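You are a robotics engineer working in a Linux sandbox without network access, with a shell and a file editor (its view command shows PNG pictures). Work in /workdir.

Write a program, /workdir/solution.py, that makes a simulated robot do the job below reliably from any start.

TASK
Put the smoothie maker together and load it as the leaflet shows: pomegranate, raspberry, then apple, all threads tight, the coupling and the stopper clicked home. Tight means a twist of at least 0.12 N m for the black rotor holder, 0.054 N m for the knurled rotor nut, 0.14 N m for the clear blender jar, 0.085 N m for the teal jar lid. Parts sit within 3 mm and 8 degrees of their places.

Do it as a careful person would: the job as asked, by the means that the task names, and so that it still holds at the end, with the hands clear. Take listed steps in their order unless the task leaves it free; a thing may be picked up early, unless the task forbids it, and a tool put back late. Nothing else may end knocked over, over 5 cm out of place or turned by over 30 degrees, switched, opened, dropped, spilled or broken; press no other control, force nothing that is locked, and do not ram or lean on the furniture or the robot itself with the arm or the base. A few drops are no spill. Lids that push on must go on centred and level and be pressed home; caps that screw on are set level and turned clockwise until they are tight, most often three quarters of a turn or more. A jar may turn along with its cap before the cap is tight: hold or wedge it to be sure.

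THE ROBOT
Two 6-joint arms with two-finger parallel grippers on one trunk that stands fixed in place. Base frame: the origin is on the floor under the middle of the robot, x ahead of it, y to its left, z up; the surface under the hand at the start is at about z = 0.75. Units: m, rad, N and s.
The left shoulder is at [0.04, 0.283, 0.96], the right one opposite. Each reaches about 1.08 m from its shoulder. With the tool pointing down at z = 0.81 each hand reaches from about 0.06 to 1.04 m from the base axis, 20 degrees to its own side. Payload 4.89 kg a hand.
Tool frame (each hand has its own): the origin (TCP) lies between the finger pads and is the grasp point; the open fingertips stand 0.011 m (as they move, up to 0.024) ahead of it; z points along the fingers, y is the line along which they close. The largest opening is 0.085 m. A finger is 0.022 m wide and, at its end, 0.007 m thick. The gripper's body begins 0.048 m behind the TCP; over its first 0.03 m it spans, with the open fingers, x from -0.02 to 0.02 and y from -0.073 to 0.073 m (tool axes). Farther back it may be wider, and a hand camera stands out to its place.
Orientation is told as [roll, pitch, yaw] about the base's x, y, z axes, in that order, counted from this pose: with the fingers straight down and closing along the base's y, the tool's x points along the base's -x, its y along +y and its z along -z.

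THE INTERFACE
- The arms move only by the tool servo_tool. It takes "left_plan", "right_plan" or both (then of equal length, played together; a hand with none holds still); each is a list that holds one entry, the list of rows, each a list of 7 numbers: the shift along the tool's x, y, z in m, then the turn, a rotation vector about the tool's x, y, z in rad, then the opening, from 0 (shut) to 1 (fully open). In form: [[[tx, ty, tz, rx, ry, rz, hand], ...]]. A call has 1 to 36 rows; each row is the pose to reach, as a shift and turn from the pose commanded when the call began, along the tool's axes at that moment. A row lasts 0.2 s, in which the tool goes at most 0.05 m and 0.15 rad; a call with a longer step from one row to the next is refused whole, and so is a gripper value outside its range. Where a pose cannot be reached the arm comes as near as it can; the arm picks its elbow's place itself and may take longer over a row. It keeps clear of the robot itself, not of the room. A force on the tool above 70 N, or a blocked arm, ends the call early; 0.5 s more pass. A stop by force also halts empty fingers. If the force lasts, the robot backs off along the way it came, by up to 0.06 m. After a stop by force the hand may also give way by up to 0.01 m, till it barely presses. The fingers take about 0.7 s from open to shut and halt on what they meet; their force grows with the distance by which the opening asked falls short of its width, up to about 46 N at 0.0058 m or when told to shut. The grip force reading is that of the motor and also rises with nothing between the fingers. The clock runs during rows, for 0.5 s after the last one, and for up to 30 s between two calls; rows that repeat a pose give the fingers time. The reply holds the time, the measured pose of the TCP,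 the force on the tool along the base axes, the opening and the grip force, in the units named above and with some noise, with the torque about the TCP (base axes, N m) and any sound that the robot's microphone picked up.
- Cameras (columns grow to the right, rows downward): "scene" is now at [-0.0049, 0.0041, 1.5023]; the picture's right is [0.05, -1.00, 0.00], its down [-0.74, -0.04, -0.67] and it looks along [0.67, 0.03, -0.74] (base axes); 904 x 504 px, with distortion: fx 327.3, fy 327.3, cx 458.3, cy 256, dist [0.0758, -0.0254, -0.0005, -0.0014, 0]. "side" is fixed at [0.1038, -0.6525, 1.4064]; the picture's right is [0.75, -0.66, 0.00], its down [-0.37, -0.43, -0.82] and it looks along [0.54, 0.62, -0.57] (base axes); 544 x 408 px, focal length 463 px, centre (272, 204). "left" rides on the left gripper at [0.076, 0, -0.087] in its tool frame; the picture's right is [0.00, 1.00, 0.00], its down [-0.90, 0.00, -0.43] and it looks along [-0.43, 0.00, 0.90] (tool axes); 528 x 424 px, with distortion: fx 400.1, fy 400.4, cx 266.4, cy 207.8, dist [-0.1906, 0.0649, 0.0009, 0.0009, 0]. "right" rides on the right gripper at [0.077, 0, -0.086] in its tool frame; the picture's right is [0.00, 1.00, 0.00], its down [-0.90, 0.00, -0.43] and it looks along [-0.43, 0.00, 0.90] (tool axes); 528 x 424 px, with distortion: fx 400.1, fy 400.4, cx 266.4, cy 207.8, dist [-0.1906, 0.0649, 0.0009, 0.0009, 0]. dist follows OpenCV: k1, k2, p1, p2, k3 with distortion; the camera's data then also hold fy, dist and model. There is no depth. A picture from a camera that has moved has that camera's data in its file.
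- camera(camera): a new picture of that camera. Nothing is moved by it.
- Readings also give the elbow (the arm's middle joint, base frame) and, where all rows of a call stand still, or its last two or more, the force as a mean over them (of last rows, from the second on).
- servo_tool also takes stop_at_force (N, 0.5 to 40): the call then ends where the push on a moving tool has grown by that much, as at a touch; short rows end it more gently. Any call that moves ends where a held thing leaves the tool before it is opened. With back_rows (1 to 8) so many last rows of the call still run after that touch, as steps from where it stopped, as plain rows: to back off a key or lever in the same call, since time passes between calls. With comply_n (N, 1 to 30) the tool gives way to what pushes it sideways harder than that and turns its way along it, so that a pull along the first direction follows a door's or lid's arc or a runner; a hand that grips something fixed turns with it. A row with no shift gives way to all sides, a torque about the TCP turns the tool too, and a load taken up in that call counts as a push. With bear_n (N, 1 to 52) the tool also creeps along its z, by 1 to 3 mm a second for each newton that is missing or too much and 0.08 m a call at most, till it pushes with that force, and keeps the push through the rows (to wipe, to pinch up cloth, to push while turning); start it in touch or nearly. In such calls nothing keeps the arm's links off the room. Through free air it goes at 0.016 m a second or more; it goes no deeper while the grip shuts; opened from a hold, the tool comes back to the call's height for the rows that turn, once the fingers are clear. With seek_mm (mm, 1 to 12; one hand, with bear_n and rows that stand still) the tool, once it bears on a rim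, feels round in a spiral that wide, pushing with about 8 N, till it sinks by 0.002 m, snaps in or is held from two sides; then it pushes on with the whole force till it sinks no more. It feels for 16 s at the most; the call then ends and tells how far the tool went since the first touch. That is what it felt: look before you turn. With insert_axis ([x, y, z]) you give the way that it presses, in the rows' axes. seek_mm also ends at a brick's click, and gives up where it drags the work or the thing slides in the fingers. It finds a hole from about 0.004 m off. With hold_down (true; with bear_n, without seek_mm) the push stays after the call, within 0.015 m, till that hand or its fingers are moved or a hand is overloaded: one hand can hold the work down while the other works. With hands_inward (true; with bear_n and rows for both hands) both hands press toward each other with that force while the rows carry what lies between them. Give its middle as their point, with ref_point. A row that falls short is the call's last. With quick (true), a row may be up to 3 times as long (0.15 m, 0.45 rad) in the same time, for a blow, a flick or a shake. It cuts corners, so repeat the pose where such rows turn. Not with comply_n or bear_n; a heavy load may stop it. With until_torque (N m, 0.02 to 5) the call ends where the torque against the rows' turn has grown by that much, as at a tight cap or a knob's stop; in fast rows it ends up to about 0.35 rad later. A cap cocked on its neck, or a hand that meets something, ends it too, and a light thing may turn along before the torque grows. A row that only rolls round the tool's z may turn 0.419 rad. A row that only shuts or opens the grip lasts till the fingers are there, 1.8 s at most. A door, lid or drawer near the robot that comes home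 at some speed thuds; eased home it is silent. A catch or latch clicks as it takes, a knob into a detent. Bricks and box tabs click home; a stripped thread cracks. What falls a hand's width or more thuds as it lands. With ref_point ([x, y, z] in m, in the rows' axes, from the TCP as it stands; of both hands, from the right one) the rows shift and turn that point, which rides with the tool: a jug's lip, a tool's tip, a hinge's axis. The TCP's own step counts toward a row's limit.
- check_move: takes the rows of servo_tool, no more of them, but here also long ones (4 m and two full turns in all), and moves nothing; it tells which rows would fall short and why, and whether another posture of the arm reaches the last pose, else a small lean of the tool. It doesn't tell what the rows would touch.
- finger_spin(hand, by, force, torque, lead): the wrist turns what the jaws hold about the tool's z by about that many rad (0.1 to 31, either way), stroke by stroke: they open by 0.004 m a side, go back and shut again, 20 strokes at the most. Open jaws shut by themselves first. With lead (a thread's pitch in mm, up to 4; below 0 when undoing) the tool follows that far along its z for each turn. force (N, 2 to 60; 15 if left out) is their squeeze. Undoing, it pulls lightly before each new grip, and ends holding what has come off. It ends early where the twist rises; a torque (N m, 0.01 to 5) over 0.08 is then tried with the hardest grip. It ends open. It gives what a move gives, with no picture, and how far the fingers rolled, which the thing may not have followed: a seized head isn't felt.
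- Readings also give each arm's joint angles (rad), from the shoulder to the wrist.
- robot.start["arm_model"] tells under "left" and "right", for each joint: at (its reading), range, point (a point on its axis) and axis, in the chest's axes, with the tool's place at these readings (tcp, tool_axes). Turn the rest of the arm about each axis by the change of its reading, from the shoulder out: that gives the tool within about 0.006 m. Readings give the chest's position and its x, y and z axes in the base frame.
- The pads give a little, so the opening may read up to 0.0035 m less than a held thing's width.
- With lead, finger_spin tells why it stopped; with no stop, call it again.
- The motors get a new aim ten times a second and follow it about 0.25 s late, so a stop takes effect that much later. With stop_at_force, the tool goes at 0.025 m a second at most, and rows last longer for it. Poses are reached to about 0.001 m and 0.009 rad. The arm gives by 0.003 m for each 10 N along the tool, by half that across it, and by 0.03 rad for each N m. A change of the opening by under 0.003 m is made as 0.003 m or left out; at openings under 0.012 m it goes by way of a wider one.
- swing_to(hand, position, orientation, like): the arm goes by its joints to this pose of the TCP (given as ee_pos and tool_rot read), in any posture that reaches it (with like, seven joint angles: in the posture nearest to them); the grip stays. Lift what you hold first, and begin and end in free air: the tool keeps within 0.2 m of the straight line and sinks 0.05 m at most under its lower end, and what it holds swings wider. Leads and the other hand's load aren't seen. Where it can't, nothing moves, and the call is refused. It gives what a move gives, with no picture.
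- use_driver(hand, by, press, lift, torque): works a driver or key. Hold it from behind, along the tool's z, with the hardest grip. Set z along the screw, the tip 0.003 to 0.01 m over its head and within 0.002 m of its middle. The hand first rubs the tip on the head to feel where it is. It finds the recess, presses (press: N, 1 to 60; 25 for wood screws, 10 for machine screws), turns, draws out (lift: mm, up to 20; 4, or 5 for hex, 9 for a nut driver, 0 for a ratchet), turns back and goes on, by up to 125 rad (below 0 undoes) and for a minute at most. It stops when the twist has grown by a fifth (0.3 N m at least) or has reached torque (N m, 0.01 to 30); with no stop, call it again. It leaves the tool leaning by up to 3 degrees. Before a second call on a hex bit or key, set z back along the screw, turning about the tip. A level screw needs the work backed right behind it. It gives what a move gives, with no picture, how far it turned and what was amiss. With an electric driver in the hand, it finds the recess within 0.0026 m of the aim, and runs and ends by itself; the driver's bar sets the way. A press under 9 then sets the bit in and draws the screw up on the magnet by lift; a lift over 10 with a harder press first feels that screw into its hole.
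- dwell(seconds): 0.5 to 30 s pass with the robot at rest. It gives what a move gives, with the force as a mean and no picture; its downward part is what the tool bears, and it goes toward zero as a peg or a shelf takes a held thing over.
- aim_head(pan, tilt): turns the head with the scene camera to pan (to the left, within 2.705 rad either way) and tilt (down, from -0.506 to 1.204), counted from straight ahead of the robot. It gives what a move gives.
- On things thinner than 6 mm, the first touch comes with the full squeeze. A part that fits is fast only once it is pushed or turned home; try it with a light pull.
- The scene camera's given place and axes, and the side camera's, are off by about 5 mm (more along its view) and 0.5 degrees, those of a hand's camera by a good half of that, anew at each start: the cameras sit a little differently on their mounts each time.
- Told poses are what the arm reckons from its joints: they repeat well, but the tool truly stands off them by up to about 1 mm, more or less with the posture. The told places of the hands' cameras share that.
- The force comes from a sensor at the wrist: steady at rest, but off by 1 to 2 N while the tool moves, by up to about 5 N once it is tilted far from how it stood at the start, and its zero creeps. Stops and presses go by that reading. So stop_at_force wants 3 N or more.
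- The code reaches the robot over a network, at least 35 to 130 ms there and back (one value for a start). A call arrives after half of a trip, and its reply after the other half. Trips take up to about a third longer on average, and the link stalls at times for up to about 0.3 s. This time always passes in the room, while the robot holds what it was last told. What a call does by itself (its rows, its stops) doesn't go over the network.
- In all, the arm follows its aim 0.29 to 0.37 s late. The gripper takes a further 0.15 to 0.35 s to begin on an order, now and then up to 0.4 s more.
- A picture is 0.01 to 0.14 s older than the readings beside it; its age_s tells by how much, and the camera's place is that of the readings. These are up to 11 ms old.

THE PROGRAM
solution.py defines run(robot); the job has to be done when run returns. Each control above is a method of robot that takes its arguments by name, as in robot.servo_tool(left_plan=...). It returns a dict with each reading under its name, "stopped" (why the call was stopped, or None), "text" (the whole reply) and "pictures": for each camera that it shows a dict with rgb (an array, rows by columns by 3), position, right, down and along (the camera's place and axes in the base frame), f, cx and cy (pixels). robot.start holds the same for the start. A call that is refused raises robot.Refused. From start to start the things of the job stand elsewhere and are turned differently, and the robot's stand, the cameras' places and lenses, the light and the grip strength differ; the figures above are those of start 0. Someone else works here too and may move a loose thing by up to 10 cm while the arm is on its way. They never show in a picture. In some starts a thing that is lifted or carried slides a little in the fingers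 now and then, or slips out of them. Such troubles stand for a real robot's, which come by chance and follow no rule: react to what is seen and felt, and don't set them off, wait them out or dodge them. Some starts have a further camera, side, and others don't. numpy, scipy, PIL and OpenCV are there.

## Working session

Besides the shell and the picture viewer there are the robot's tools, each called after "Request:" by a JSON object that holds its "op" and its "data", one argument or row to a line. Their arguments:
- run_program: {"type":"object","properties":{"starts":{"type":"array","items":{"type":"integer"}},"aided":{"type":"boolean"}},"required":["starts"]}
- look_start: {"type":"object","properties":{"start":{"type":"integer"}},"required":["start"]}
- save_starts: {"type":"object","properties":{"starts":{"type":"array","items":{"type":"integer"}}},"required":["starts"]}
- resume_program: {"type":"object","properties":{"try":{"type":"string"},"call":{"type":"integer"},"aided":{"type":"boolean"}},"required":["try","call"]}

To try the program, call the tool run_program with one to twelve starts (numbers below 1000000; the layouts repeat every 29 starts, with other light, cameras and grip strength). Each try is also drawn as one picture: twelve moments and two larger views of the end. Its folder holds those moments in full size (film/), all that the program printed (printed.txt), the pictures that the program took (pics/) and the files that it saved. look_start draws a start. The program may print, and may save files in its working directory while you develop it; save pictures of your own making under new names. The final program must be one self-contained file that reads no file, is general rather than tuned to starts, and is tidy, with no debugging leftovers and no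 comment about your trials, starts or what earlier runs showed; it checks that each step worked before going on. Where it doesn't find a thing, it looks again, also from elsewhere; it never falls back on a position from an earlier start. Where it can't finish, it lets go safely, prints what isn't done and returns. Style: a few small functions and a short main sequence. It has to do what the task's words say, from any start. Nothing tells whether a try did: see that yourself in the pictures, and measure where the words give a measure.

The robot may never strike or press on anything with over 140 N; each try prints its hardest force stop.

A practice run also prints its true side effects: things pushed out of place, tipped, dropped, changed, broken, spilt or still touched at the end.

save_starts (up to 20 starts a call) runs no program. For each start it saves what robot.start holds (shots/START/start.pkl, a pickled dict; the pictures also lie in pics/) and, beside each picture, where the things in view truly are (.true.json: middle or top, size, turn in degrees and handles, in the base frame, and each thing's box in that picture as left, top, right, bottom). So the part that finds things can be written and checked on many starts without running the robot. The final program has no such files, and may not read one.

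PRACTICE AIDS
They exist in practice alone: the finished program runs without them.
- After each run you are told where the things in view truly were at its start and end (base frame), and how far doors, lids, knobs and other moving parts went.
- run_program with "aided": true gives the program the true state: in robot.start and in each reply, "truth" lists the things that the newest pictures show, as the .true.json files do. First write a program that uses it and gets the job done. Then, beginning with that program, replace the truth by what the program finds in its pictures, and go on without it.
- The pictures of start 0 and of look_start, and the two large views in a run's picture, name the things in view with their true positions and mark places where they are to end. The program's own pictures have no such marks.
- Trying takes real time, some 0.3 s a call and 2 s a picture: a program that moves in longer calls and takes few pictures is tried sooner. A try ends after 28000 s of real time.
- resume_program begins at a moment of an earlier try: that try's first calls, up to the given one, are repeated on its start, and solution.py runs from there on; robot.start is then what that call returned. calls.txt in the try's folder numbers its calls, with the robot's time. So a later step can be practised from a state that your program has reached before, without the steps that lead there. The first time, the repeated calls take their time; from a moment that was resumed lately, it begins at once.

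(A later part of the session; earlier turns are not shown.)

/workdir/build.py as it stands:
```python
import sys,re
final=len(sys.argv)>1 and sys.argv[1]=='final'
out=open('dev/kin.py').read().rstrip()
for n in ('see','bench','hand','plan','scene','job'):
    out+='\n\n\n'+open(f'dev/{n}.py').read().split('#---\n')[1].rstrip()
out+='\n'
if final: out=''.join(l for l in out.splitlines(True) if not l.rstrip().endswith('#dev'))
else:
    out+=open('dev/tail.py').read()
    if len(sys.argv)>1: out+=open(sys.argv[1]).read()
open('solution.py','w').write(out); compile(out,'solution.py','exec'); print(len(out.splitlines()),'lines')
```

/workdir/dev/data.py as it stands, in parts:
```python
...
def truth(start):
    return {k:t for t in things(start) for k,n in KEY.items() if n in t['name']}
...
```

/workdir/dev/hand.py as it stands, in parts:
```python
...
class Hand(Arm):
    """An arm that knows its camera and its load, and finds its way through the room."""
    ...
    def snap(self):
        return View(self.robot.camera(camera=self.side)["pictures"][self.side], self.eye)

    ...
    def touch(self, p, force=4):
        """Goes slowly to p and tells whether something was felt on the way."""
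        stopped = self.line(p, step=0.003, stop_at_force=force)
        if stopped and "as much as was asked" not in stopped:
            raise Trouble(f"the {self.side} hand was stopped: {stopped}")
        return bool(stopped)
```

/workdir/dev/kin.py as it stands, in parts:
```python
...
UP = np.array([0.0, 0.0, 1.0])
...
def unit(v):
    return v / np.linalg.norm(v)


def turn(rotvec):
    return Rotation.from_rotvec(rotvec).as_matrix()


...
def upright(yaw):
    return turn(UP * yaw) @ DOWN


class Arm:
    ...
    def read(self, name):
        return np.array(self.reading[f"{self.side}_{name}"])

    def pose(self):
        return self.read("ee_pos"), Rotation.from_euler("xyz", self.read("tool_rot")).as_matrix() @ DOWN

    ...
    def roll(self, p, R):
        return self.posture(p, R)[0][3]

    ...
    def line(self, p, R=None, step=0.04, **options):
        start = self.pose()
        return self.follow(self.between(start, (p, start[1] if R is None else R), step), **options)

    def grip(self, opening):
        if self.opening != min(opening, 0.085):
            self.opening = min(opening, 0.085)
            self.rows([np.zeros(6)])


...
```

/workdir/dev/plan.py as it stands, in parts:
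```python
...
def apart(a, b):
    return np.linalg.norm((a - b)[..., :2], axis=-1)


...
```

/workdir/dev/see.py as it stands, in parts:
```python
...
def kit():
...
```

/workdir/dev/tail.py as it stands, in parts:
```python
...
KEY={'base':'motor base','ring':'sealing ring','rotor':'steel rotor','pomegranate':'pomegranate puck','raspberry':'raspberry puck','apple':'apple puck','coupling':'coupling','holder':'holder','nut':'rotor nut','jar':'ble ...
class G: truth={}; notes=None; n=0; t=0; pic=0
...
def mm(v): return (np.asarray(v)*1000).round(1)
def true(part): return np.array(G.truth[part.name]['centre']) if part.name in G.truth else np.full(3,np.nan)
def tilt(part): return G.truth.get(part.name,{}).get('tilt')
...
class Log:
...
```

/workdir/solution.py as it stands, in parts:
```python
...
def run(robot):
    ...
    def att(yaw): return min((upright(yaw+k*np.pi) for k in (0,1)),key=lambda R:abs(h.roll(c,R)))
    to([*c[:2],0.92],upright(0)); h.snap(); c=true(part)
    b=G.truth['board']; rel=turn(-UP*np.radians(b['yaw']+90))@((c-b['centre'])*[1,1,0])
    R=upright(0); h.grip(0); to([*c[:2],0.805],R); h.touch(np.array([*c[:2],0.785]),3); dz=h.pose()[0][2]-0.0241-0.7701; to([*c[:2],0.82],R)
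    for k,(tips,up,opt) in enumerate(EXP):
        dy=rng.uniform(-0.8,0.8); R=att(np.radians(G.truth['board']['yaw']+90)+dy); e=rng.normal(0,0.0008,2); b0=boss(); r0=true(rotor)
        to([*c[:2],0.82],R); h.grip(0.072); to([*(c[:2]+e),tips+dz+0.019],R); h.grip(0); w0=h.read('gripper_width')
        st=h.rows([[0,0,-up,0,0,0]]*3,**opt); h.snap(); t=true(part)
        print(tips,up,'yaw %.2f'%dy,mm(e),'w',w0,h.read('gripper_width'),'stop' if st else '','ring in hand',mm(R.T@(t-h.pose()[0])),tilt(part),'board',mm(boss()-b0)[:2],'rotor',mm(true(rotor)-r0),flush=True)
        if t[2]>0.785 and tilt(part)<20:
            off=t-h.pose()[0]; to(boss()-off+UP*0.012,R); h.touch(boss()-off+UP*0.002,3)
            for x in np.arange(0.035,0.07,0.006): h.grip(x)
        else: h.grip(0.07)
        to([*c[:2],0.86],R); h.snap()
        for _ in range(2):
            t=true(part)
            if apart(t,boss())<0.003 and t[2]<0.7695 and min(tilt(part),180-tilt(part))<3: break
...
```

Request:
{"op": "run_program", "data": {
  "starts": [0,10],
  "aided": true
}}

```text
start 0: the program ran to its end; ended at 57 s after 47 calls; force stops 0; side effects: none; picture: runs/039_start0/film.png
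truly, at the start (base frame, m): white motor base middle [0.796, -0.031, 0.788], turned -14.0 degrees; pink sealing ring middle [0.774, 0.115, 0.768], turned -65.0 degrees; steel rotor middle [0.856, 0.154, 0.771], turned -65.0 degrees; frozen pomegranate puck middle [0.573, -0.286, 0.763], turned -83.0 degrees; frozen raspberry puck middle [0.577, -0.194, 0.763], turned 115.0 degrees; frozen apple puck middle [0.758, -0.325, 0.763], turned -37.0 degrees; orange drive coupling middle [0.603, 0.046, 0.757], turned 169.0 degrees; black rotor holder middle [0.567, -0.056, 0.777], turned -66.0 degrees; knurled rotor nut middle [0.7, -0.033, 0.756], turned 110.0 degrees; clear blender jar middle [0.545, 0.149, 0.779], turned -173.0 degrees; teal jar lid middle [0.661, 0.112, 0.76], turned 171.0 degrees; white stopper middle [0.65, 0.036, 0.759], turned -17.0 degrees; long white plate middle [0.75, -0.23, 0.753], turned -90.0 degrees; red bottle cap middle [0.63, -0.395, 0.758], turned -90.0 degrees; pink bottle cap middle [0.695, -0.395, 0.758], turned -90.0 degrees; pomegranate shot bottle middle [0.77, -0.395, 0.79], turned -90.0 degrees
truly, at the end (base frame, m): white motor base middle [0.796, -0.031, 0.788], turned -14.0 degrees; pink sealing ring middle [0.775, 0.115, 0.769], turned -64.0 degrees; steel rotor middle [0.869, 0.17, 0.764], turned -59.0 degrees; frozen pomegranate puck middle [0.573, -0.286, 0.763], turned -83.0 degrees; frozen raspberry puck middle [0.577, -0.194, 0.763], turned 115.0 degrees; frozen apple puck middle [0.758, -0.325, 0.763], turned -37.0 degrees; orange drive coupling middle [0.603, 0.046, 0.757], turned 169.0 degrees; black rotor holder middle [0.567, -0.056, 0.777], turned -66.0 degrees; knurled rotor nut middle [0.7, -0.033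, 0.756], turned 110.0 degrees; clear blender jar middle [0.545, 0.149, 0.779], turned -173.0 degrees; teal jar lid middle [0.661, 0.112, 0.76], turned 171.0 degrees; white stopper middle [0.65, 0.036, 0.759], turned -17.0 degrees; small drying board middle [0.81, 0.132, 0.76], turned -64.0 degrees; long white plate middle [0.75, -0.23, 0.753], turned -90.0 degrees; red bottle cap middle [0.63, -0.395, 0.758], turned -90.0 degrees; pink bottle cap middle [0.695, -0.395, 0.758], turned -90.0 degrees
0.767 0.045 yaw -0.41 [-1.6  0.7] w 0.0588 0.0211 stop ring in hand [-3.7  0.3 62.3] 9 board [-2.7 -2.7] rotor [13. 16. -7.]
reset failed [3.7 2.7 1. ] 6

start 10: the program ran to its end; ended at 128 s after 107 calls; force stops 0; side effects: none; picture: runs/039_start10/film.png
truly, at the start (base frame, m): white motor base middle [0.69, -0.096, 0.788], turned 85.0 degrees; pink sealing ring middle [0.725, 0.152, 0.768], turned -80.0 degrees; steel rotor middle [0.814, 0.169, 0.771], turned -80.0 degrees; frozen pomegranate puck middle [0.863, -0.117, 0.763], turned 121.0 degrees; frozen raspberry puck middle [0.551, -0.027, 0.763], turned -135.0 degrees; frozen apple puck middle [0.51, -0.165, 0.763], turned 28.0 degrees; orange drive coupling middle [0.594, 0.192, 0.757], turned 88.0 degrees; black rotor holder middle [0.826, 0.002, 0.777], turned 14.0 degrees; knurled rotor nut middle [0.575, 0.141, 0.756], turned 90.0 degrees; clear blender jar middle [0.94, 0.134, 0.779], turned -62.0 degrees; teal jar lid middle [0.68, 0.017, 0.76], turned -83.0 degrees; white stopper middle [0.584, -0.257, 0.759], turned -13.0 degrees; pomegranate shot bottle middle [0.77, -0.395, 0.79], turned -90.0 degrees; pink bottle cap middle [0.695, -0.395, 0.758], turned -90.0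 degrees; red bottle cap middle [0.63, -0.395, 0.758], turned -90.0 degrees; apple shot bottle middle [0.77, -0.465, 0.79], turned -90.0 degrees
truly, at the end (base frame, m): white motor base middle [0.69, -0.096, 0.788], turned 85.0 degrees; pink sealing ring middle [0.723, 0.15, 0.768], turned -82.0 degrees; steel rotor middle [0.814, 0.165, 0.771], turned -79.0 degrees; frozen pomegranate puck middle [0.863, -0.117, 0.763], turned 121.0 degrees; frozen raspberry puck middle [0.551, -0.027, 0.763], turned -135.0 degrees; frozen apple puck middle [0.51, -0.165, 0.763], turned 28.0 degrees; orange drive coupling middle [0.594, 0.192, 0.757], turned 88.0 degrees; black rotor holder middle [0.826, 0.002, 0.777], turned 14.0 degrees; knurled rotor nut middle [0.575, 0.141, 0.756], turned 90.0 degrees; clear blender jar middle [0.94, 0.134, 0.779], turned -62.0 degrees; teal jar lid middle [0.68, 0.017, 0.76], turned -83.0 degrees; white stopper middle [0.584, -0.257, 0.759], turned -13.0 degrees; small drying board middle [0.767, 0.157, 0.76], turned -80.0 degrees; pomegranate shot bottle middle [0.77, -0.395, 0.79], turned -90.0 degrees; pink bottle cap middle [0.695, -0.395, 0.758], turned -90.0 degrees; red bottle cap middle [0.63, -0.395, 0.758], turned -90.0 degrees
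0.767 0.045 yaw 0.11 [-1.5 -0.7] w 0.0584 0.036 stop ring in hand [-0.7  0.2 61.7] 0 board [-3. -1.] rotor [-4. -1.  0.]
0.767 0.045 yaw 0.56 [ 0.8 -0.6] w 0.0581 0.0043 stop ring in hand [-0.5  1.6 62.4] 0 board [2. 0.] rotor [ 2. -1.  0.]
0.767 0.045 yaw 0.24 [-0.9 -0.3] w 0.0584 0.0347 stop ring in hand [-0.6 -1.7 62.5] 0 board [ 1.1 -0.7] rotor [2. 1. 0.]
0.767 0.045 yaw 0.47 [1.1 0.3] w 0.0587 0.0323 stop ring in hand [ 1.6 -3.  61.5] 8 board [-2.1 -0.3] rotor [-1. -2.  0.]
0.767 0.045 yaw 0.65 [0.4 0.2] w 0.0584 0.0472 stop ring in hand [-1.8  3.5 61.7] 0 board [1.9 0.7] rotor [ 1. -1.  0.]
0.767 0.045 yaw 0.08 [-0.1 -0.8] w 0.0587 0.0 stop ring in hand [ 1.2 -0.5 62.4] 0 board [ 0.1 -1.7] rotor [0. 0. 0.]
```

```bash
cd /workdir && cat > dev/x1.py <<'EOF'

def run(robot):
    robot=Log(robot); K=kit(); part=K['ring']; board=K['board']; rotor=K['rotor']
    for t in robot.start['truth']:
        for k,n in KEY.items():
            if n in t['name']: G.truth[k]=t
    c=true(part); h=Hand(robot,'left' if c[1]>0 else 'right'); rng=np.random.default_rng(int(c[0]*1000))
    def to(p,R): h.line(np.array(p),R,step=0.02); h.line(np.array(p),R,step=0.01)
    def boss():
        b=G.truth['board']; y=np.radians(b['yaw']+90); return np.array(b['centre'])*[1,1,0]+turn(UP*y)@rel+UP*0.768
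    def att(yaw): return min((upright(yaw+k*np.pi) for k in (0,1)),key=lambda R:abs(h.roll(c,R)))
    to([*c[:2],0.92],upright(0)); h.snap(); c=true(part)
    b=G.truth['board']; rel=turn(-UP*np.radians(b['yaw']+90))@((c-b['centre'])*[1,1,0])
    for k,(rho,w0,w) in enumerate(EXP):
        az=np.pi+rng.uniform(-0.7,0.7); d=np.array([np.cos(az),np.sin(az),0]); R0=att(az+np.pi/2); R=turn(np.cross(UP,d)*rho)@R0
        e=np.append(rng.normal(0,0.001,2),0); b0=boss(); r0=true(rotor)
        Q=np.append(c[:2],0.770-w0/2*np.sin(rho))+d*0.0247+e; p=Q-R[:,2]*0.0241
        h.grip(w0); to(p+UP*0.04,R); to(p+UP*0.012,R); f=h.touch(p-UP*0.003,3); dz=h.pose()[0][2]-p[2]
        h.grip(w); w1=h.read('gripper_width'); dz1=h.pose()[0][2]-p[2]; F=h.read('ft_force')[2]; h.snap(); ti=tilt(part)
        st=h.line(p+UP*0.025,step=0.005); to(Q+UP*0.05,R0); h.snap(); t=true(part)
        print(rho,w0,w,'az %.2f'%az,'e',(e@d*1000).round(1),f,mm(dz),mm(dz1),'F',F,'w',w1,'tilt',ti,'|',h.read('gripper_width'),'stop' if st else '','in hand',mm(R0.T@(t-h.pose()[0])),tilt(part),'board',mm(boss()-b0)[:2],'rotor',mm(true(rotor)-r0),flush=True)
        if t[2]>0.785:
            off=t-h.pose()[0]; to(boss()-off+UP*0.012,R0); h.touch(boss()-off+UP*0.002,3)
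        h.grip(0.016); to([*c[:2],0.86],R0); h.snap()
        c=true(part)
        if apart(c,boss())>0.003 or c[2]>0.7695: print('reset failed',mm(c-boss()),tilt(part)); break
EXP=[(0.44,0.018,0),(0.44,0.018,0),(0.3,0.018,0),(0.55,0.018,0),(0.44,0.018,0.007),(0.3,0.018,0.007)]
EOF
python3 build.py dev/x1.py
```

```text
1062 lines
```

Request:
{"op": "run_program", "data": {
  "starts": [0,10],
  "aided": true
}}

```text
start 0: the program ran to its end; ended at 24 s after 19 calls; force stops 0; side effects: none; picture: runs/040_start0/film.png
truly, at the start (base frame, m): white motor base middle [0.796, -0.031, 0.788], turned -14.0 degrees; pink sealing ring middle [0.774, 0.115, 0.768], turned -65.0 degrees; steel rotor middle [0.856, 0.154, 0.771], turned -65.0 degrees; frozen pomegranate puck middle [0.573, -0.286, 0.763], turned -83.0 degrees; frozen raspberry puck middle [0.577, -0.194, 0.763], turned 115.0 degrees; frozen apple puck middle [0.758, -0.325, 0.763], turned -37.0 degrees; orange drive coupling middle [0.603, 0.046, 0.757], turned 169.0 degrees; black rotor holder middle [0.567, -0.056, 0.777], turned -66.0 degrees; knurled rotor nut middle [0.7, -0.033, 0.756], turned 110.0 degrees; clear blender jar middle [0.545, 0.149, 0.779], turned -173.0 degrees; teal jar lid middle [0.661, 0.112, 0.76], turned 171.0 degrees; white stopper middle [0.65, 0.036, 0.759], turned -17.0 degrees; long white plate middle [0.75, -0.23, 0.753], turned -90.0 degrees; red bottle cap middle [0.63, -0.395, 0.758], turned -90.0 degrees; pink bottle cap middle [0.695, -0.395, 0.758], turned -90.0 degrees; pomegranate shot bottle middle [0.77, -0.395, 0.79], turned -90.0 degrees
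truly, at the end (base frame, m): white motor base middle [0.796, -0.031, 0.788], turned -14.0 degrees; pink sealing ring middle [0.767, 0.116, 0.768], turned -56.0 degrees; steel rotor middle [0.852, 0.155, 0.771], turned -65.0 degrees; frozen pomegranate puck middle [0.573, -0.286, 0.763], turned -83.0 degrees; frozen raspberry puck middle [0.577, -0.194, 0.763], turned 115.0 degrees; frozen apple puck middle [0.758, -0.325, 0.763], turned -37.0 degrees; orange drive coupling middle [0.603, 0.046, 0.757], turned 169.0 degrees; black rotor holder middle [0.567, -0.056, 0.777], turned -66.0 degrees; knurled rotor nut middle [0.7, -0.033, 0.756], turned 110.0 degrees; clear blender jar middle [0.545, 0.149, 0.779], turned -173.0 degrees; teal jar lid middle [0.661, 0.112, 0.76], turned 171.0 degrees; white stopper middle [0.65, 0.036, 0.759], turned -17.0 degrees; small drying board middle [0.809, 0.135, 0.76], turned -65.0 degrees; long white plate middle [0.75, -0.23, 0.753], turned -90.0 degrees; red bottle cap middle [0.63, -0.395, 0.758], turned -90.0 degrees; pink bottle cap middle [0.695, -0.395, 0.758], turned -90.0 degrees
0.44 0.018 0 az 2.78 e 2.2 True -0.5 2.3 F 3.2 w 0.0072 tilt 2 | 0.0072  in hand [  0.8 -22.9  33.4] 27 board [-4.  1.] rotor [-4.  1.  0.]
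reset failed [-3.  0.  0.] 0

start 10: the program ran to its end; ended at 72 s after 57 calls; force stops 0; side effects: none; picture: runs/040_start10/film.png
truly, at the start (base frame, m): white motor base middle [0.69, -0.096, 0.788], turned 85.0 degrees; pink sealing ring middle [0.725, 0.152, 0.768], turned -80.0 degrees; steel rotor middle [0.814, 0.169, 0.771], turned -80.0 degrees; frozen pomegranate puck middle [0.863, -0.117, 0.763], turned 121.0 degrees; frozen raspberry puck middle [0.551, -0.027, 0.763], turned -135.0 degrees; frozen apple puck middle [0.51, -0.165, 0.763], turned 28.0 degrees; orange drive coupling middle [0.594, 0.192, 0.757], turned 88.0 degrees; black rotor holder middle [0.826, 0.002, 0.777], turned 14.0 degrees; knurled rotor nut middle [0.575, 0.141, 0.756], turned 90.0 degrees; clear blender jar middle [0.94, 0.134, 0.779], turned -62.0 degrees; teal jar lid middle [0.68, 0.017, 0.76], turned -83.0 degrees; white stopper middle [0.584, -0.257, 0.759], turned -13.0 degrees; pomegranate shot bottle middle [0.77, -0.395, 0.79], turned -90.0 degrees; pink bottle cap middle [0.695, -0.395, 0.758], turned -90.0 degrees; red bottle cap middle [0.63, -0.395, 0.758], turned -90.0 degrees; apple shot bottle middle [0.77, -0.465, 0.79], turned -90.0 degrees
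truly, at the end (base frame, m): white motor base middle [0.69, -0.096, 0.788], turned 85.0 degrees; pink sealing ring middle [0.724, 0.153, 0.768], turned -77.0 degrees; steel rotor middle [0.808, 0.167, 0.771], turned -80.0 degrees; frozen pomegranate puck middle [0.863, -0.117, 0.763], turned 121.0 degrees; frozen raspberry puck middle [0.551, -0.027, 0.763], turned -135.0 degrees; frozen apple puck middle [0.51, -0.165, 0.763], turned 28.0 degrees; orange drive coupling middle [0.594, 0.192, 0.757], turned 88.0 degrees; black rotor holder middle [0.826, 0.002, 0.777], turned 14.0 degrees; knurled rotor nut middle [0.575, 0.141, 0.756], turned 90.0 degrees; clear blender jar middle [0.94, 0.134, 0.779], turned -62.0 degrees; teal jar lid middle [0.68, 0.017, 0.76], turned -83.0 degrees; white stopper middle [0.584, -0.257, 0.759], turned -13.0 degrees; small drying board middle [0.763, 0.159, 0.76], turned -80.0 degrees; pomegranate shot bottle middle [0.77, -0.395, 0.79], turned -90.0 degrees; pink bottle cap middle [0.695, -0.395, 0.758], turned -90.0 degrees; red bottle cap middle [0.63, -0.395, 0.758], turned -90.0 degrees
0.44 0.018 0 az 3.24 e 2.0 True -0.8 1.8 F 4.9 w 0.0063 tilt 13 | 0.0063  in hand [ 0.6 25.3 27.8] 13 board [-3.  0.] rotor [-3. -1.  0.]
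0.44 0.018 0 az 3.63 e -0.5 True -1.0 1.0 F 5.0 w 0.0063 tilt 13 | 0.0063  in hand [ 1.2 25.6 27.5] 12 board [ 1.9 -0.3] rotor [ 1. -2.  0.]
0.3 0.018 0 az 3.35 e 1.2 True -1.0 2.9 F 7.9 w 0.0 tilt 8 | 0.0 stop in hand [ 1.6 27.8 49.6] 0 board [-1.9 -0.7] rotor [-3.  1.  0.]
reset failed [3. 2. 0.] 0
```

```bash
cd /workdir && python3 - <<'EOF'
s=open('dev/x1.py').read()
s=s.replace("if apart(c,boss())>0.003 or c[2]>0.7695:","if apart(c,boss())>0.006 or c[2]>0.7695 or tilt(part)>2:")
s=s.replace("EXP=[(0.44,0.018,0),(0.44,0.018,0),(0.3,0.018,0),(0.55,0.018,0),(0.44,0.018,0.007),(0.3,0.018,0.007)]","EXP=[(0.6,0.018,0),(0.7,0.018,0),(0.52,0.018,0)]*3")
s=s.replace("to(Q+UP*0.05,R0); h.snap()","to(p+UP*0.04,R); h.snap()").replace("mm(R0.T@(t-h.pose()[0]))","mm(R.T@(t-h.pose()[0]))")
s=s.replace("to(boss()-off+UP*0.012,R0); h.touch(boss()-off+UP*0.002,3)","to(boss()-off+UP*0.02,R); h.touch(boss()-off+UP*0.002,3)")
s=s.replace("h.grip(0.016); to([*c[:2],0.86],R0); h.snap()","""h.grip(0.016); to(h.pose()[0]+UP*0.06,R); h.snap(); t=true(part)
        if t[2]>0.7692 or tilt(part)>2:
            print('   fix',mm(t-boss()),tilt(part)); d=unit((t-boss())*[1,1,0]); R=att(np.arctan2(d[1],d[0])+np.pi/2); h.grip(0.02); q=t+d*0.0264
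            to([*q[:2],0.815],R); h.touch(np.array([*q[:2],t[2]+0.018]),3); h.line(h.pose()[0]+UP*0.0007); h.grip(0); to([*q[:2],0.83],R); h.snap()
            off=true(part)-h.pose()[0]
            if true(part)[2]>0.79: to(boss()-off+UP*0.012,R); h.touch(boss()-off+UP*0.001,3)
            h.grip(0.014); to([*c[:2],0.86],R); h.snap()""")
open('dev/x1.py','w').write(s)
EOF
python3 build.py dev/x1.py
```

```text
1068 lines
```

Request:
{"op": "run_program", "data": {
  "starts": [0,10],
  "aided": true
}}

```text
start 0: the program ran to its end; ended at 202 s after 168 calls; force stops 0; side effects: none; picture: runs/041_start0/film.png
truly, at the start (base frame, m): white motor base middle [0.796, -0.031, 0.788], turned -14.0 degrees; pink sealing ring middle [0.774, 0.115, 0.768], turned -65.0 degrees; steel rotor middle [0.856, 0.154, 0.771], turned -65.0 degrees; frozen pomegranate puck middle [0.573, -0.286, 0.763], turned -83.0 degrees; frozen raspberry puck middle [0.577, -0.194, 0.763], turned 115.0 degrees; frozen apple puck middle [0.758, -0.325, 0.763], turned -37.0 degrees; orange drive coupling middle [0.603, 0.046, 0.757], turned 169.0 degrees; black rotor holder middle [0.567, -0.056, 0.777], turned -66.0 degrees; knurled rotor nut middle [0.7, -0.033, 0.756], turned 110.0 degrees; clear blender jar middle [0.545, 0.149, 0.779], turned -173.0 degrees; teal jar lid middle [0.661, 0.112, 0.76], turned 171.0 degrees; white stopper middle [0.65, 0.036, 0.759], turned -17.0 degrees; long white plate middle [0.75, -0.23, 0.753], turned -90.0 degrees; red bottle cap middle [0.63, -0.395, 0.758], turned -90.0 degrees; pink bottle cap middle [0.695, -0.395, 0.758], turned -90.0 degrees; pomegranate shot bottle middle [0.77, -0.395, 0.79], turned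 -90.0 degrees
truly, at the end (base frame, m): white motor base middle [0.796, -0.031, 0.788], turned -14.0 degrees; pink sealing ring middle [0.789, 0.128, 0.768], turned -41.0 degrees; steel rotor middle [0.86, 0.167, 0.766], turned -48.0 degrees; frozen pomegranate puck middle [0.573, -0.286, 0.763], turned -83.0 degrees; frozen raspberry puck middle [0.577, -0.194, 0.763], turned 115.0 degrees; frozen apple puck middle [0.758, -0.325, 0.763], turned -37.0 degrees; orange drive coupling middle [0.603, 0.046, 0.757], turned 169.0 degrees; black rotor holder middle [0.567, -0.056, 0.777], turned -66.0 degrees; knurled rotor nut middle [0.7, -0.033, 0.756], turned 110.0 degrees; clear blender jar middle [0.545, 0.149, 0.779], turned -173.0 degrees; teal jar lid middle [0.661, 0.112, 0.76], turned 171.0 degrees; white stopper middle [0.65, 0.036, 0.759], turned -17.0 degrees; small drying board middle [0.823, 0.154, 0.76], turned -53.0 degrees; long white plate middle [0.75, -0.23, 0.753], turned -90.0 degrees; red bottle cap middle [0.63, -0.395, 0.758], turned -90.0 degrees; pink bottle cap middle [0.695, -0.395, 0.758], turned -90.0 degrees
0.6 0.018 0 az 2.78 e 2.2 True 1.8 5.4 F 6.5 w 0.0 tilt 14 | 0.0  in hand [ 1.2 -4.2 71.1] 0 board [ 0. -1.] rotor [0. 0. 0.]
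0.7 0.018 0 az 3.52 e -1.1 True 4.0 4.8 F 1.8 w 0.0077 tilt 3 | 0.0053  in hand [-5.5 11.3 47.9] 25 board [ 1.7 -4.3] rotor [ 0. -2.  0.]
0.52 0.018 0 az 2.66 e 0.5 True 0.3 2.6 F 2.3 w 0.0079 tilt 1 | 0.0077  in hand [  0.3 -22.1  35.1] 1 board [-3.  1.] rotor [-2.  1.  0.]
0.6 0.018 0 az 2.69 e -0.2 True 1.7 2.8 F 2.5 w 0.0079 tilt 2 | 0.0079  in hand [  0.3 -21.1  37.1] 1 board [-2.  1.] rotor [-2.  1.  0.]
0.7 0.018 0 az 2.61 e 1.0 True 3.7 4.3 F 1.0 w 0.0072 tilt 4 | 0.0072  in hand [ -2.9 -19.7  39.2] 5 board [1. 1.] rotor [0. 0. 0.]
0.52 0.018 0 az 3.55 e -1.7 True 0.3 2.8 F 4.4 w 0.0065 tilt 23 | 0.0065  in hand [-0.1 25.4 25.1] 23 board [0. 1.] rotor [-1.  1.  0.]
0.6 0.018 0 az 3.22 e -0.8 True 2.0 4.7 F 4.1 w 0.0055 tilt 14 | 0.0055  in hand [ 4.3 23.8 33.3] 15 board [2.7 0.7] rotor [ 3. -1.  0.]
0.7 0.018 0 az 3.38 e 1.2 True 4.3 6.6 F 3.2 w 0.0 tilt 1 | 0.0  in hand [ 1.2 -1.6 70.4] 0 board [1. 0.] rotor [1. 0. 0.]
0.52 0.018 0 az 2.99 e -3.5 True 0.5 3.9 F 5.9 w 0.0065 tilt 10 | 0.0041  in hand [10.4 24.1 34.7] 11 board [13.5 14. ] rotor [ 4. 13. -5.]

start 10: the program ran to its end; ended at 100 s after 80 calls; force stops 0; side effects: none; picture: runs/041_start10/film.png
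truly, at the start (base frame, m): white motor base middle [0.69, -0.096, 0.788], turned 85.0 degrees; pink sealing ring middle [0.725, 0.152, 0.768], turned -80.0 degrees; steel rotor middle [0.814, 0.169, 0.771], turned -80.0 degrees; frozen pomegranate puck middle [0.863, -0.117, 0.763], turned 121.0 degrees; frozen raspberry puck middle [0.551, -0.027, 0.763], turned -135.0 degrees; frozen apple puck middle [0.51, -0.165, 0.763], turned 28.0 degrees; orange drive coupling middle [0.594, 0.192, 0.757], turned 88.0 degrees; black rotor holder middle [0.826, 0.002, 0.777], turned 14.0 degrees; knurled rotor nut middle [0.575, 0.141, 0.756], turned 90.0 degrees; clear blender jar middle [0.94, 0.134, 0.779], turned -62.0 degrees; teal jar lid middle [0.68, 0.017, 0.76], turned -83.0 degrees; white stopper middle [0.584, -0.257, 0.759], turned -13.0 degrees; pomegranate shot bottle middle [0.77, -0.395, 0.79], turned -90.0 degrees; pink bottle cap middle [0.695, -0.395, 0.758], turned -90.0 degrees; red bottle cap middle [0.63, -0.395, 0.758], turned -90.0 degrees; apple shot bottle middle [0.77, -0.465, 0.79], turned -90.0 degrees
truly, at the end (base frame, m): white motor base middle [0.69, -0.096, 0.788], turned 85.0 degrees; pink sealing ring middle [0.755, 0.162, 0.769], turned -81.0 degrees; steel rotor middle [0.833, 0.184, 0.771], turned -76.0 degrees; frozen pomegranate puck middle [0.863, -0.117, 0.763], turned 121.0 degrees; frozen raspberry puck middle [0.551, -0.027, 0.763], turned -135.0 degrees; frozen apple puck middle [0.51, -0.165, 0.763], turned 28.0 degrees; orange drive coupling middle [0.594, 0.192, 0.757], turned 88.0 degrees; black rotor holder middle [0.826, 0.002, 0.777], turned 14.0 degrees; knurled rotor nut middle [0.575, 0.141, 0.756],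 turned 90.0 degrees; clear blender jar middle [0.94, 0.134, 0.779], turned -62.0 degrees; teal jar lid middle [0.68, 0.017, 0.76], turned -83.0 degrees; white stopper middle [0.584, -0.257, 0.759], turned -13.0 degrees; small drying board middle [0.791, 0.175, 0.76], turned -75.0 degrees; pomegranate shot bottle middle [0.77, -0.395, 0.79], turned -90.0 degrees; pink bottle cap middle [0.695, -0.395, 0.758], turned -90.0 degrees; red bottle cap middle [0.63, -0.395, 0.758], turned -90.0 degrees
0.6 0.018 0 az 3.24 e 2.0 True 1.3 4.4 F 1.6 w 0.0 tilt 4 | 0.0  in hand [ 2.9  5.1 72.9] 0 board [ 3.1 -0.7] rotor [2. 0. 0.]
0.7 0.018 0 az 3.63 e -0.5 True 3.4 3.0 F 1.5 w 0.0 tilt 1 | 0.0  in hand [ 2.3  1.7 73.1] 1 board [7. 5.] rotor [7. 4. 0.]
0.52 0.018 0 az 3.35 e 1.2 True -0.4 4.4 F 9.4 w 0.0 tilt 4 | 0.0  in hand [ 2.2  7.  71.1] 1 board [3.7 2.1] rotor [1. 6. 0.]
0.6 0.018 0 az 3.56 e -1.5 True 1.4 0.9 F 1.3 w 0.0 tilt 10 | 0.0  in hand [-4.4  9.9 74. ] 10 board [11.  5.] rotor [9. 5. 0.]
   fix [ 4.1 -1.4  1. ] 10
reset failed [ 5.1 -1.4  1. ] 11
```

```bash
cd /workdir && python3 - <<'EOF'
s=open('dev/x1.py').read()
s=s.replace("for k,(rho,w0,w) in enumerate(EXP):","for k,(rho,pitch,w0,w) in enumerate(EXP):")
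s=s.replace("R=turn(np.cross(UP,d)*rho)@R0","R=turn(np.cross(UP,d)*rho)@turn(d*pitch)@R0")
s=s.replace("+d*0.0247+e; p=Q-R[:,2]*0.0241","+d*(0.0261 if pitch else 0.0247)+e; p=Q-R[:,2]*0.0241+R[:,0]*np.sign(R[2,0])*0.010*(pitch>0)")
s=s.replace("print(rho,w0,w,'az %.2f'%az,","print(rho,pitch,w0,w,")
s=s.replace("EXP=[(0.6,0.018,0),(0.7,0.018,0),(0.52,0.018,0)]*3","EXP=[(0.44,0.25,0.016,0),(0.35,0.4,0.016,0),(0.44,0,0.016,0),(0.44,0.25,0.016,0.006)]*3")
s=s.replace(",'rotor',mm(true(rotor)-r0)","")
open('dev/x1.py','w').write(s)
EOF
python3 build.py dev/x1.py
```

```text
1068 lines
```

Request:
{"op": "run_program", "data": {
  "starts": [0,10],
  "aided": true
}}

```text
start 0: the program ran to its end; ended at 251 s after 208 calls; force stops 0; side effects: none; picture: runs/042_start0/film.png
truly, at the start (base frame, m): white motor base middle [0.796, -0.031, 0.788], turned -14.0 degrees; pink sealing ring middle [0.774, 0.115, 0.768], turned -65.0 degrees; steel rotor middle [0.856, 0.154, 0.771], turned -65.0 degrees; frozen pomegranate puck middle [0.573, -0.286, 0.763], turned -83.0 degrees; frozen raspberry puck middle [0.577, -0.194, 0.763], turned 115.0 degrees; frozen apple puck middle [0.758, -0.325, 0.763], turned -37.0 degrees; orange drive coupling middle [0.603, 0.046, 0.757], turned 169.0 degrees; black rotor holder middle [0.567, -0.056, 0.777], turned -66.0 degrees; knurled rotor nut middle [0.7, -0.033, 0.756], turned 110.0 degrees; clear blender jar middle [0.545, 0.149, 0.779], turned -173.0 degrees; teal jar lid middle [0.661, 0.112, 0.76], turned 171.0 degrees; white stopper middle [0.65, 0.036, 0.759], turned -17.0 degrees; long white plate middle [0.75, -0.23, 0.753], turned -90.0 degrees; red bottle cap middle [0.63, -0.395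, 0.758], turned -90.0 degrees; pink bottle cap middle [0.695, -0.395, 0.758], turned -90.0 degrees; pomegranate shot bottle middle [0.77, -0.395, 0.79], turned -90.0 degrees
truly, at the end (base frame, m): white motor base middle [0.796, -0.031, 0.788], turned -14.0 degrees; pink sealing ring middle [0.781, 0.105, 0.768], turned -62.0 degrees; steel rotor middle [0.847, 0.151, 0.766], turned -71.0 degrees; frozen pomegranate puck middle [0.573, -0.286, 0.763], turned -83.0 degrees; frozen raspberry puck middle [0.577, -0.194, 0.763], turned 115.0 degrees; frozen apple puck middle [0.758, -0.325, 0.763], turned -37.0 degrees; orange drive coupling middle [0.603, 0.046, 0.757], turned 169.0 degrees; black rotor holder middle [0.567, -0.056, 0.777], turned -66.0 degrees; knurled rotor nut middle [0.7, -0.033, 0.756], turned 110.0 degrees; clear blender jar middle [0.545, 0.149, 0.779], turned -173.0 degrees; teal jar lid middle [0.661, 0.112, 0.76], turned 171.0 degrees; white stopper middle [0.65, 0.036, 0.759], turned -17.0 degrees; small drying board middle [0.818, 0.126, 0.76], turned -64.0 degrees; long white plate middle [0.75, -0.23, 0.753], turned -90.0 degrees; red bottle cap middle [0.63, -0.395, 0.758], turned -90.0 degrees; pink bottle cap middle [0.695, -0.395, 0.758], turned -90.0 degrees
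0.44 0.25 0.016 0 e 2.2 True -0.1 0.9 F 2.0 w 0.0041 tilt 24 | 0.0041  in hand [ -6.7 -26.9  25.3] 24 board [-1.  0.]
0.35 0.4 0.016 0 e -1.1 True 0.4 2.0 F 3.5 w 0.0048 tilt 3 | 0.0043  in hand [12.6 25.9 30.6] 5 board [1. 0.]
0.44 0 0.016 0 e 0.5 True -0.1 1.8 F 3.3 w 0.0067 tilt 7 | 0.0067  in hand [  0.1 -25.2  30.1] 7 board [-2.  1.]
0.44 0.25 0.016 0.006 e -0.2 True 0.0 1.8 F 2.9 w 0.0065 tilt 0 | 0.006  in hand [-21.6  -7.9  68.7] 0 board [-1.  1.]
0.44 0.25 0.016 0 e 1.0 True -0.1 2.3 F 4.2 w 0.0041 tilt 2 | 0.0036  in hand [-14.  -24.4  33.9] 3 board [ 1. -1.]
0.35 0.4 0.016 0 e -1.7 True 0.2 1.6 F 2.3 w 0.0041 tilt 1 | 0.0041  in hand [15.5 24.9 31.1] 1 board [-1.  0.]
0.44 0 0.016 0 e -0.8 True -0.1 2.0 F 2.9 w 0.0072 tilt 1 | 0.0072  in hand [ 0.4 23.1 33.3] 1 board [-2. -1.]
0.44 0.25 0.016 0.006 e 1.2 True -0.1 1.7 F 2.6 w 0.0065 tilt 0 | 0.006  in hand [21.1  8.2 69.2] 0 board [-3. -1.]
0.44 0.25 0.016 0 e -3.5 True 0.1 2.2 F 3.9 w 0.0041 tilt 8 | 0.0036  in hand [ 8.7 25.5 32.3] 10 board [ 4. -1.]
0.35 0.4 0.016 0 e 0.5 True 0.1 1.7 F 2.3 w 0.0041 tilt 3 | 0.0036  in hand [15.9 25.2 30. ] 4 board [-3.  1.]
0.44 0 0.016 0 e 1.1 True -0.2 -0.6 F -0.2 w 0.0 tilt 0 | 0.0  in hand [  0.7 -19.2  75.9] 0 board [ 9.3 -6.7]
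0.44 0.25 0.016 0.006 e 2.2 True -0.4 1.0 F 0.9 w 0.006 tilt 6 | 0.006  in hand [21.6  6.3 68.4] 1 board [-1. -1.]

start 10: the program ran to its end; ended at 270 s after 218 calls; force stops 0; side effects: none; picture: runs/042_start10/film.png
truly, at the start (base frame, m): white motor base middle [0.69, -0.096, 0.788], turned 85.0 degrees; pink sealing ring middle [0.725, 0.152, 0.768], turned -80.0 degrees; steel rotor middle [0.814, 0.169, 0.771], turned -80.0 degrees; frozen pomegranate puck middle [0.863, -0.117, 0.763], turned 121.0 degrees; frozen raspberry puck middle [0.551, -0.027, 0.763], turned -135.0 degrees; frozen apple puck middle [0.51, -0.165, 0.763], turned 28.0 degrees; orange drive coupling middle [0.594, 0.192, 0.757], turned 88.0 degrees; black rotor holder middle [0.826, 0.002, 0.777], turned 14.0 degrees; knurled rotor nut middle [0.575, 0.141, 0.756], turned 90.0 degrees; clear blender jar middle [0.94, 0.134, 0.779], turned -62.0 degrees; teal jar lid middle [0.68, 0.017, 0.76], turned -83.0 degrees; white stopper middle [0.584, -0.257, 0.759], turned -13.0 degrees; pomegranate shot bottle middle [0.77, -0.395, 0.79], turned -90.0 degrees; pink bottle cap middle [0.695, -0.395, 0.758], turned -90.0 degrees; red bottle cap middle [0.63, -0.395, 0.758], turned -90.0 degrees; apple shot bottle middle [0.77, -0.465, 0.79], turned -90.0 degrees
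truly, at the end (base frame, m): white motor base middle [0.69, -0.096, 0.788], turned 85.0 degrees; pink sealing ring middle [0.736, 0.157, 0.768], turned -71.0 degrees; steel rotor middle [0.819, 0.172, 0.771], turned -80.0 degrees; frozen pomegranate puck middle [0.863, -0.117, 0.763], turned 121.0 degrees; frozen raspberry puck middle [0.551, -0.027, 0.763], turned -135.0 degrees; frozen apple puck middle [0.51, -0.165, 0.763], turned 28.0 degrees; orange drive coupling middle [0.594, 0.192, 0.757], turned 88.0 degrees; black rotor holder middle [0.826, 0.002, 0.777], turned 14.0 degrees; knurled rotor nut middle [0.575, 0.141, 0.756], turned 90.0 degrees; clear blender jar middle [0.94, 0.134, 0.779], turned -62.0 degrees; teal jar lid middle [0.68, 0.017, 0.76], turned -83.0 degrees; white stopper middle [0.584, -0.257, 0.759], turned -13.0 degrees; small drying board middle [0.775, 0.164, 0.76], turned -80.0 degrees; pomegranate shot bottle middle [0.77, -0.395, 0.79], turned -90.0 degrees; pink bottle cap middle [0.695, -0.395, 0.758], turned -90.0 degrees; red bottle cap middle [0.63, -0.395, 0.758], turned -90.0 degrees
0.44 0.25 0.016 0 e 2.0 True -1.1 0.2 F 3.0 w 0.004 tilt 21 | 0.004  in hand [ 9.3 26.8 25.5] 21 board [0. 0.]
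0.35 0.4 0.016 0 e -0.5 True -0.5 1.1 F 3.3 w 0.0036 tilt 9 | 0.0036  in hand [15.4 26.2 27.1] 9 board [2. 1.]
0.44 0 0.016 0 e 1.2 True -0.7 0.8 F 3.8 w 0.0063 tilt 16 | 0.0063  in hand [ 0.2 26.1 27.1] 16 board [ 0.1 -0.7]
0.44 0.25 0.016 0.006 e -1.5 True -0.7 1.2 F 3.9 w 0.0059 tilt 0 | 0.0059  in hand [23.4  7.5 68.4] 0 board [-2.  0.]
0.44 0.25 0.016 0 e -0.6 True -0.5 1.7 F 4.9 w 0.0036 tilt 4 | 0.0036  in hand [13.2 25.5 32.9] 5 board [1.9 1.7]
0.35 0.4 0.016 0 e 0.2 True -0.6 1.1 F 3.2 w 0.0036 tilt 11 | 0.0036  in hand [ 9.8 26.5 28.5] 11 board [-1. -1.]
0.44 0 0.016 0 e 0.9 True -0.8 3.9 F 9.6 w 0.0 tilt 13 | 0.0  in hand [ 2.3 -7.7 71.5] 0 board [0. 1.]
0.44 0.25 0.016 0.006 e -1.2 True -1.0 0.6 F 3.6 w 0.0059 tilt 0 | 0.0059  in hand [-19.4  -6.5  68.8] 0 board [ 0. -1.]
0.44 0.25 0.016 0 e -1.4 True -0.8 -0.9 F 0.2 w 0.0 tilt 0 | 0.0  in hand [24.8 14.5 71.8] 0 board [7. 3.]
0.35 0.4 0.016 0 e 0.2 True -0.8 0.6 F 3.5 w 0.004 tilt 6 | 0.004  in hand [-10.2 -26.2  30.8] 5 board [0. 0.]
0.44 0 0.016 0 e -0.1 True -0.7 1.3 F 4.3 w 0.0063 tilt 16 | 0.0063  in hand [ 0.2 26.  25.7] 16 board [-1.  0.]
0.44 0.25 0.016 0.006 e -0.1 False -0.9 0.8 F 7.5 w 0.0063 tilt 2 | 0.0059  in hand [22.8  8.4 68.9] 3 board [0. 0.]
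   fix [3. 1. 0.] 3
reset failed [3. 1. 0.] 3
```

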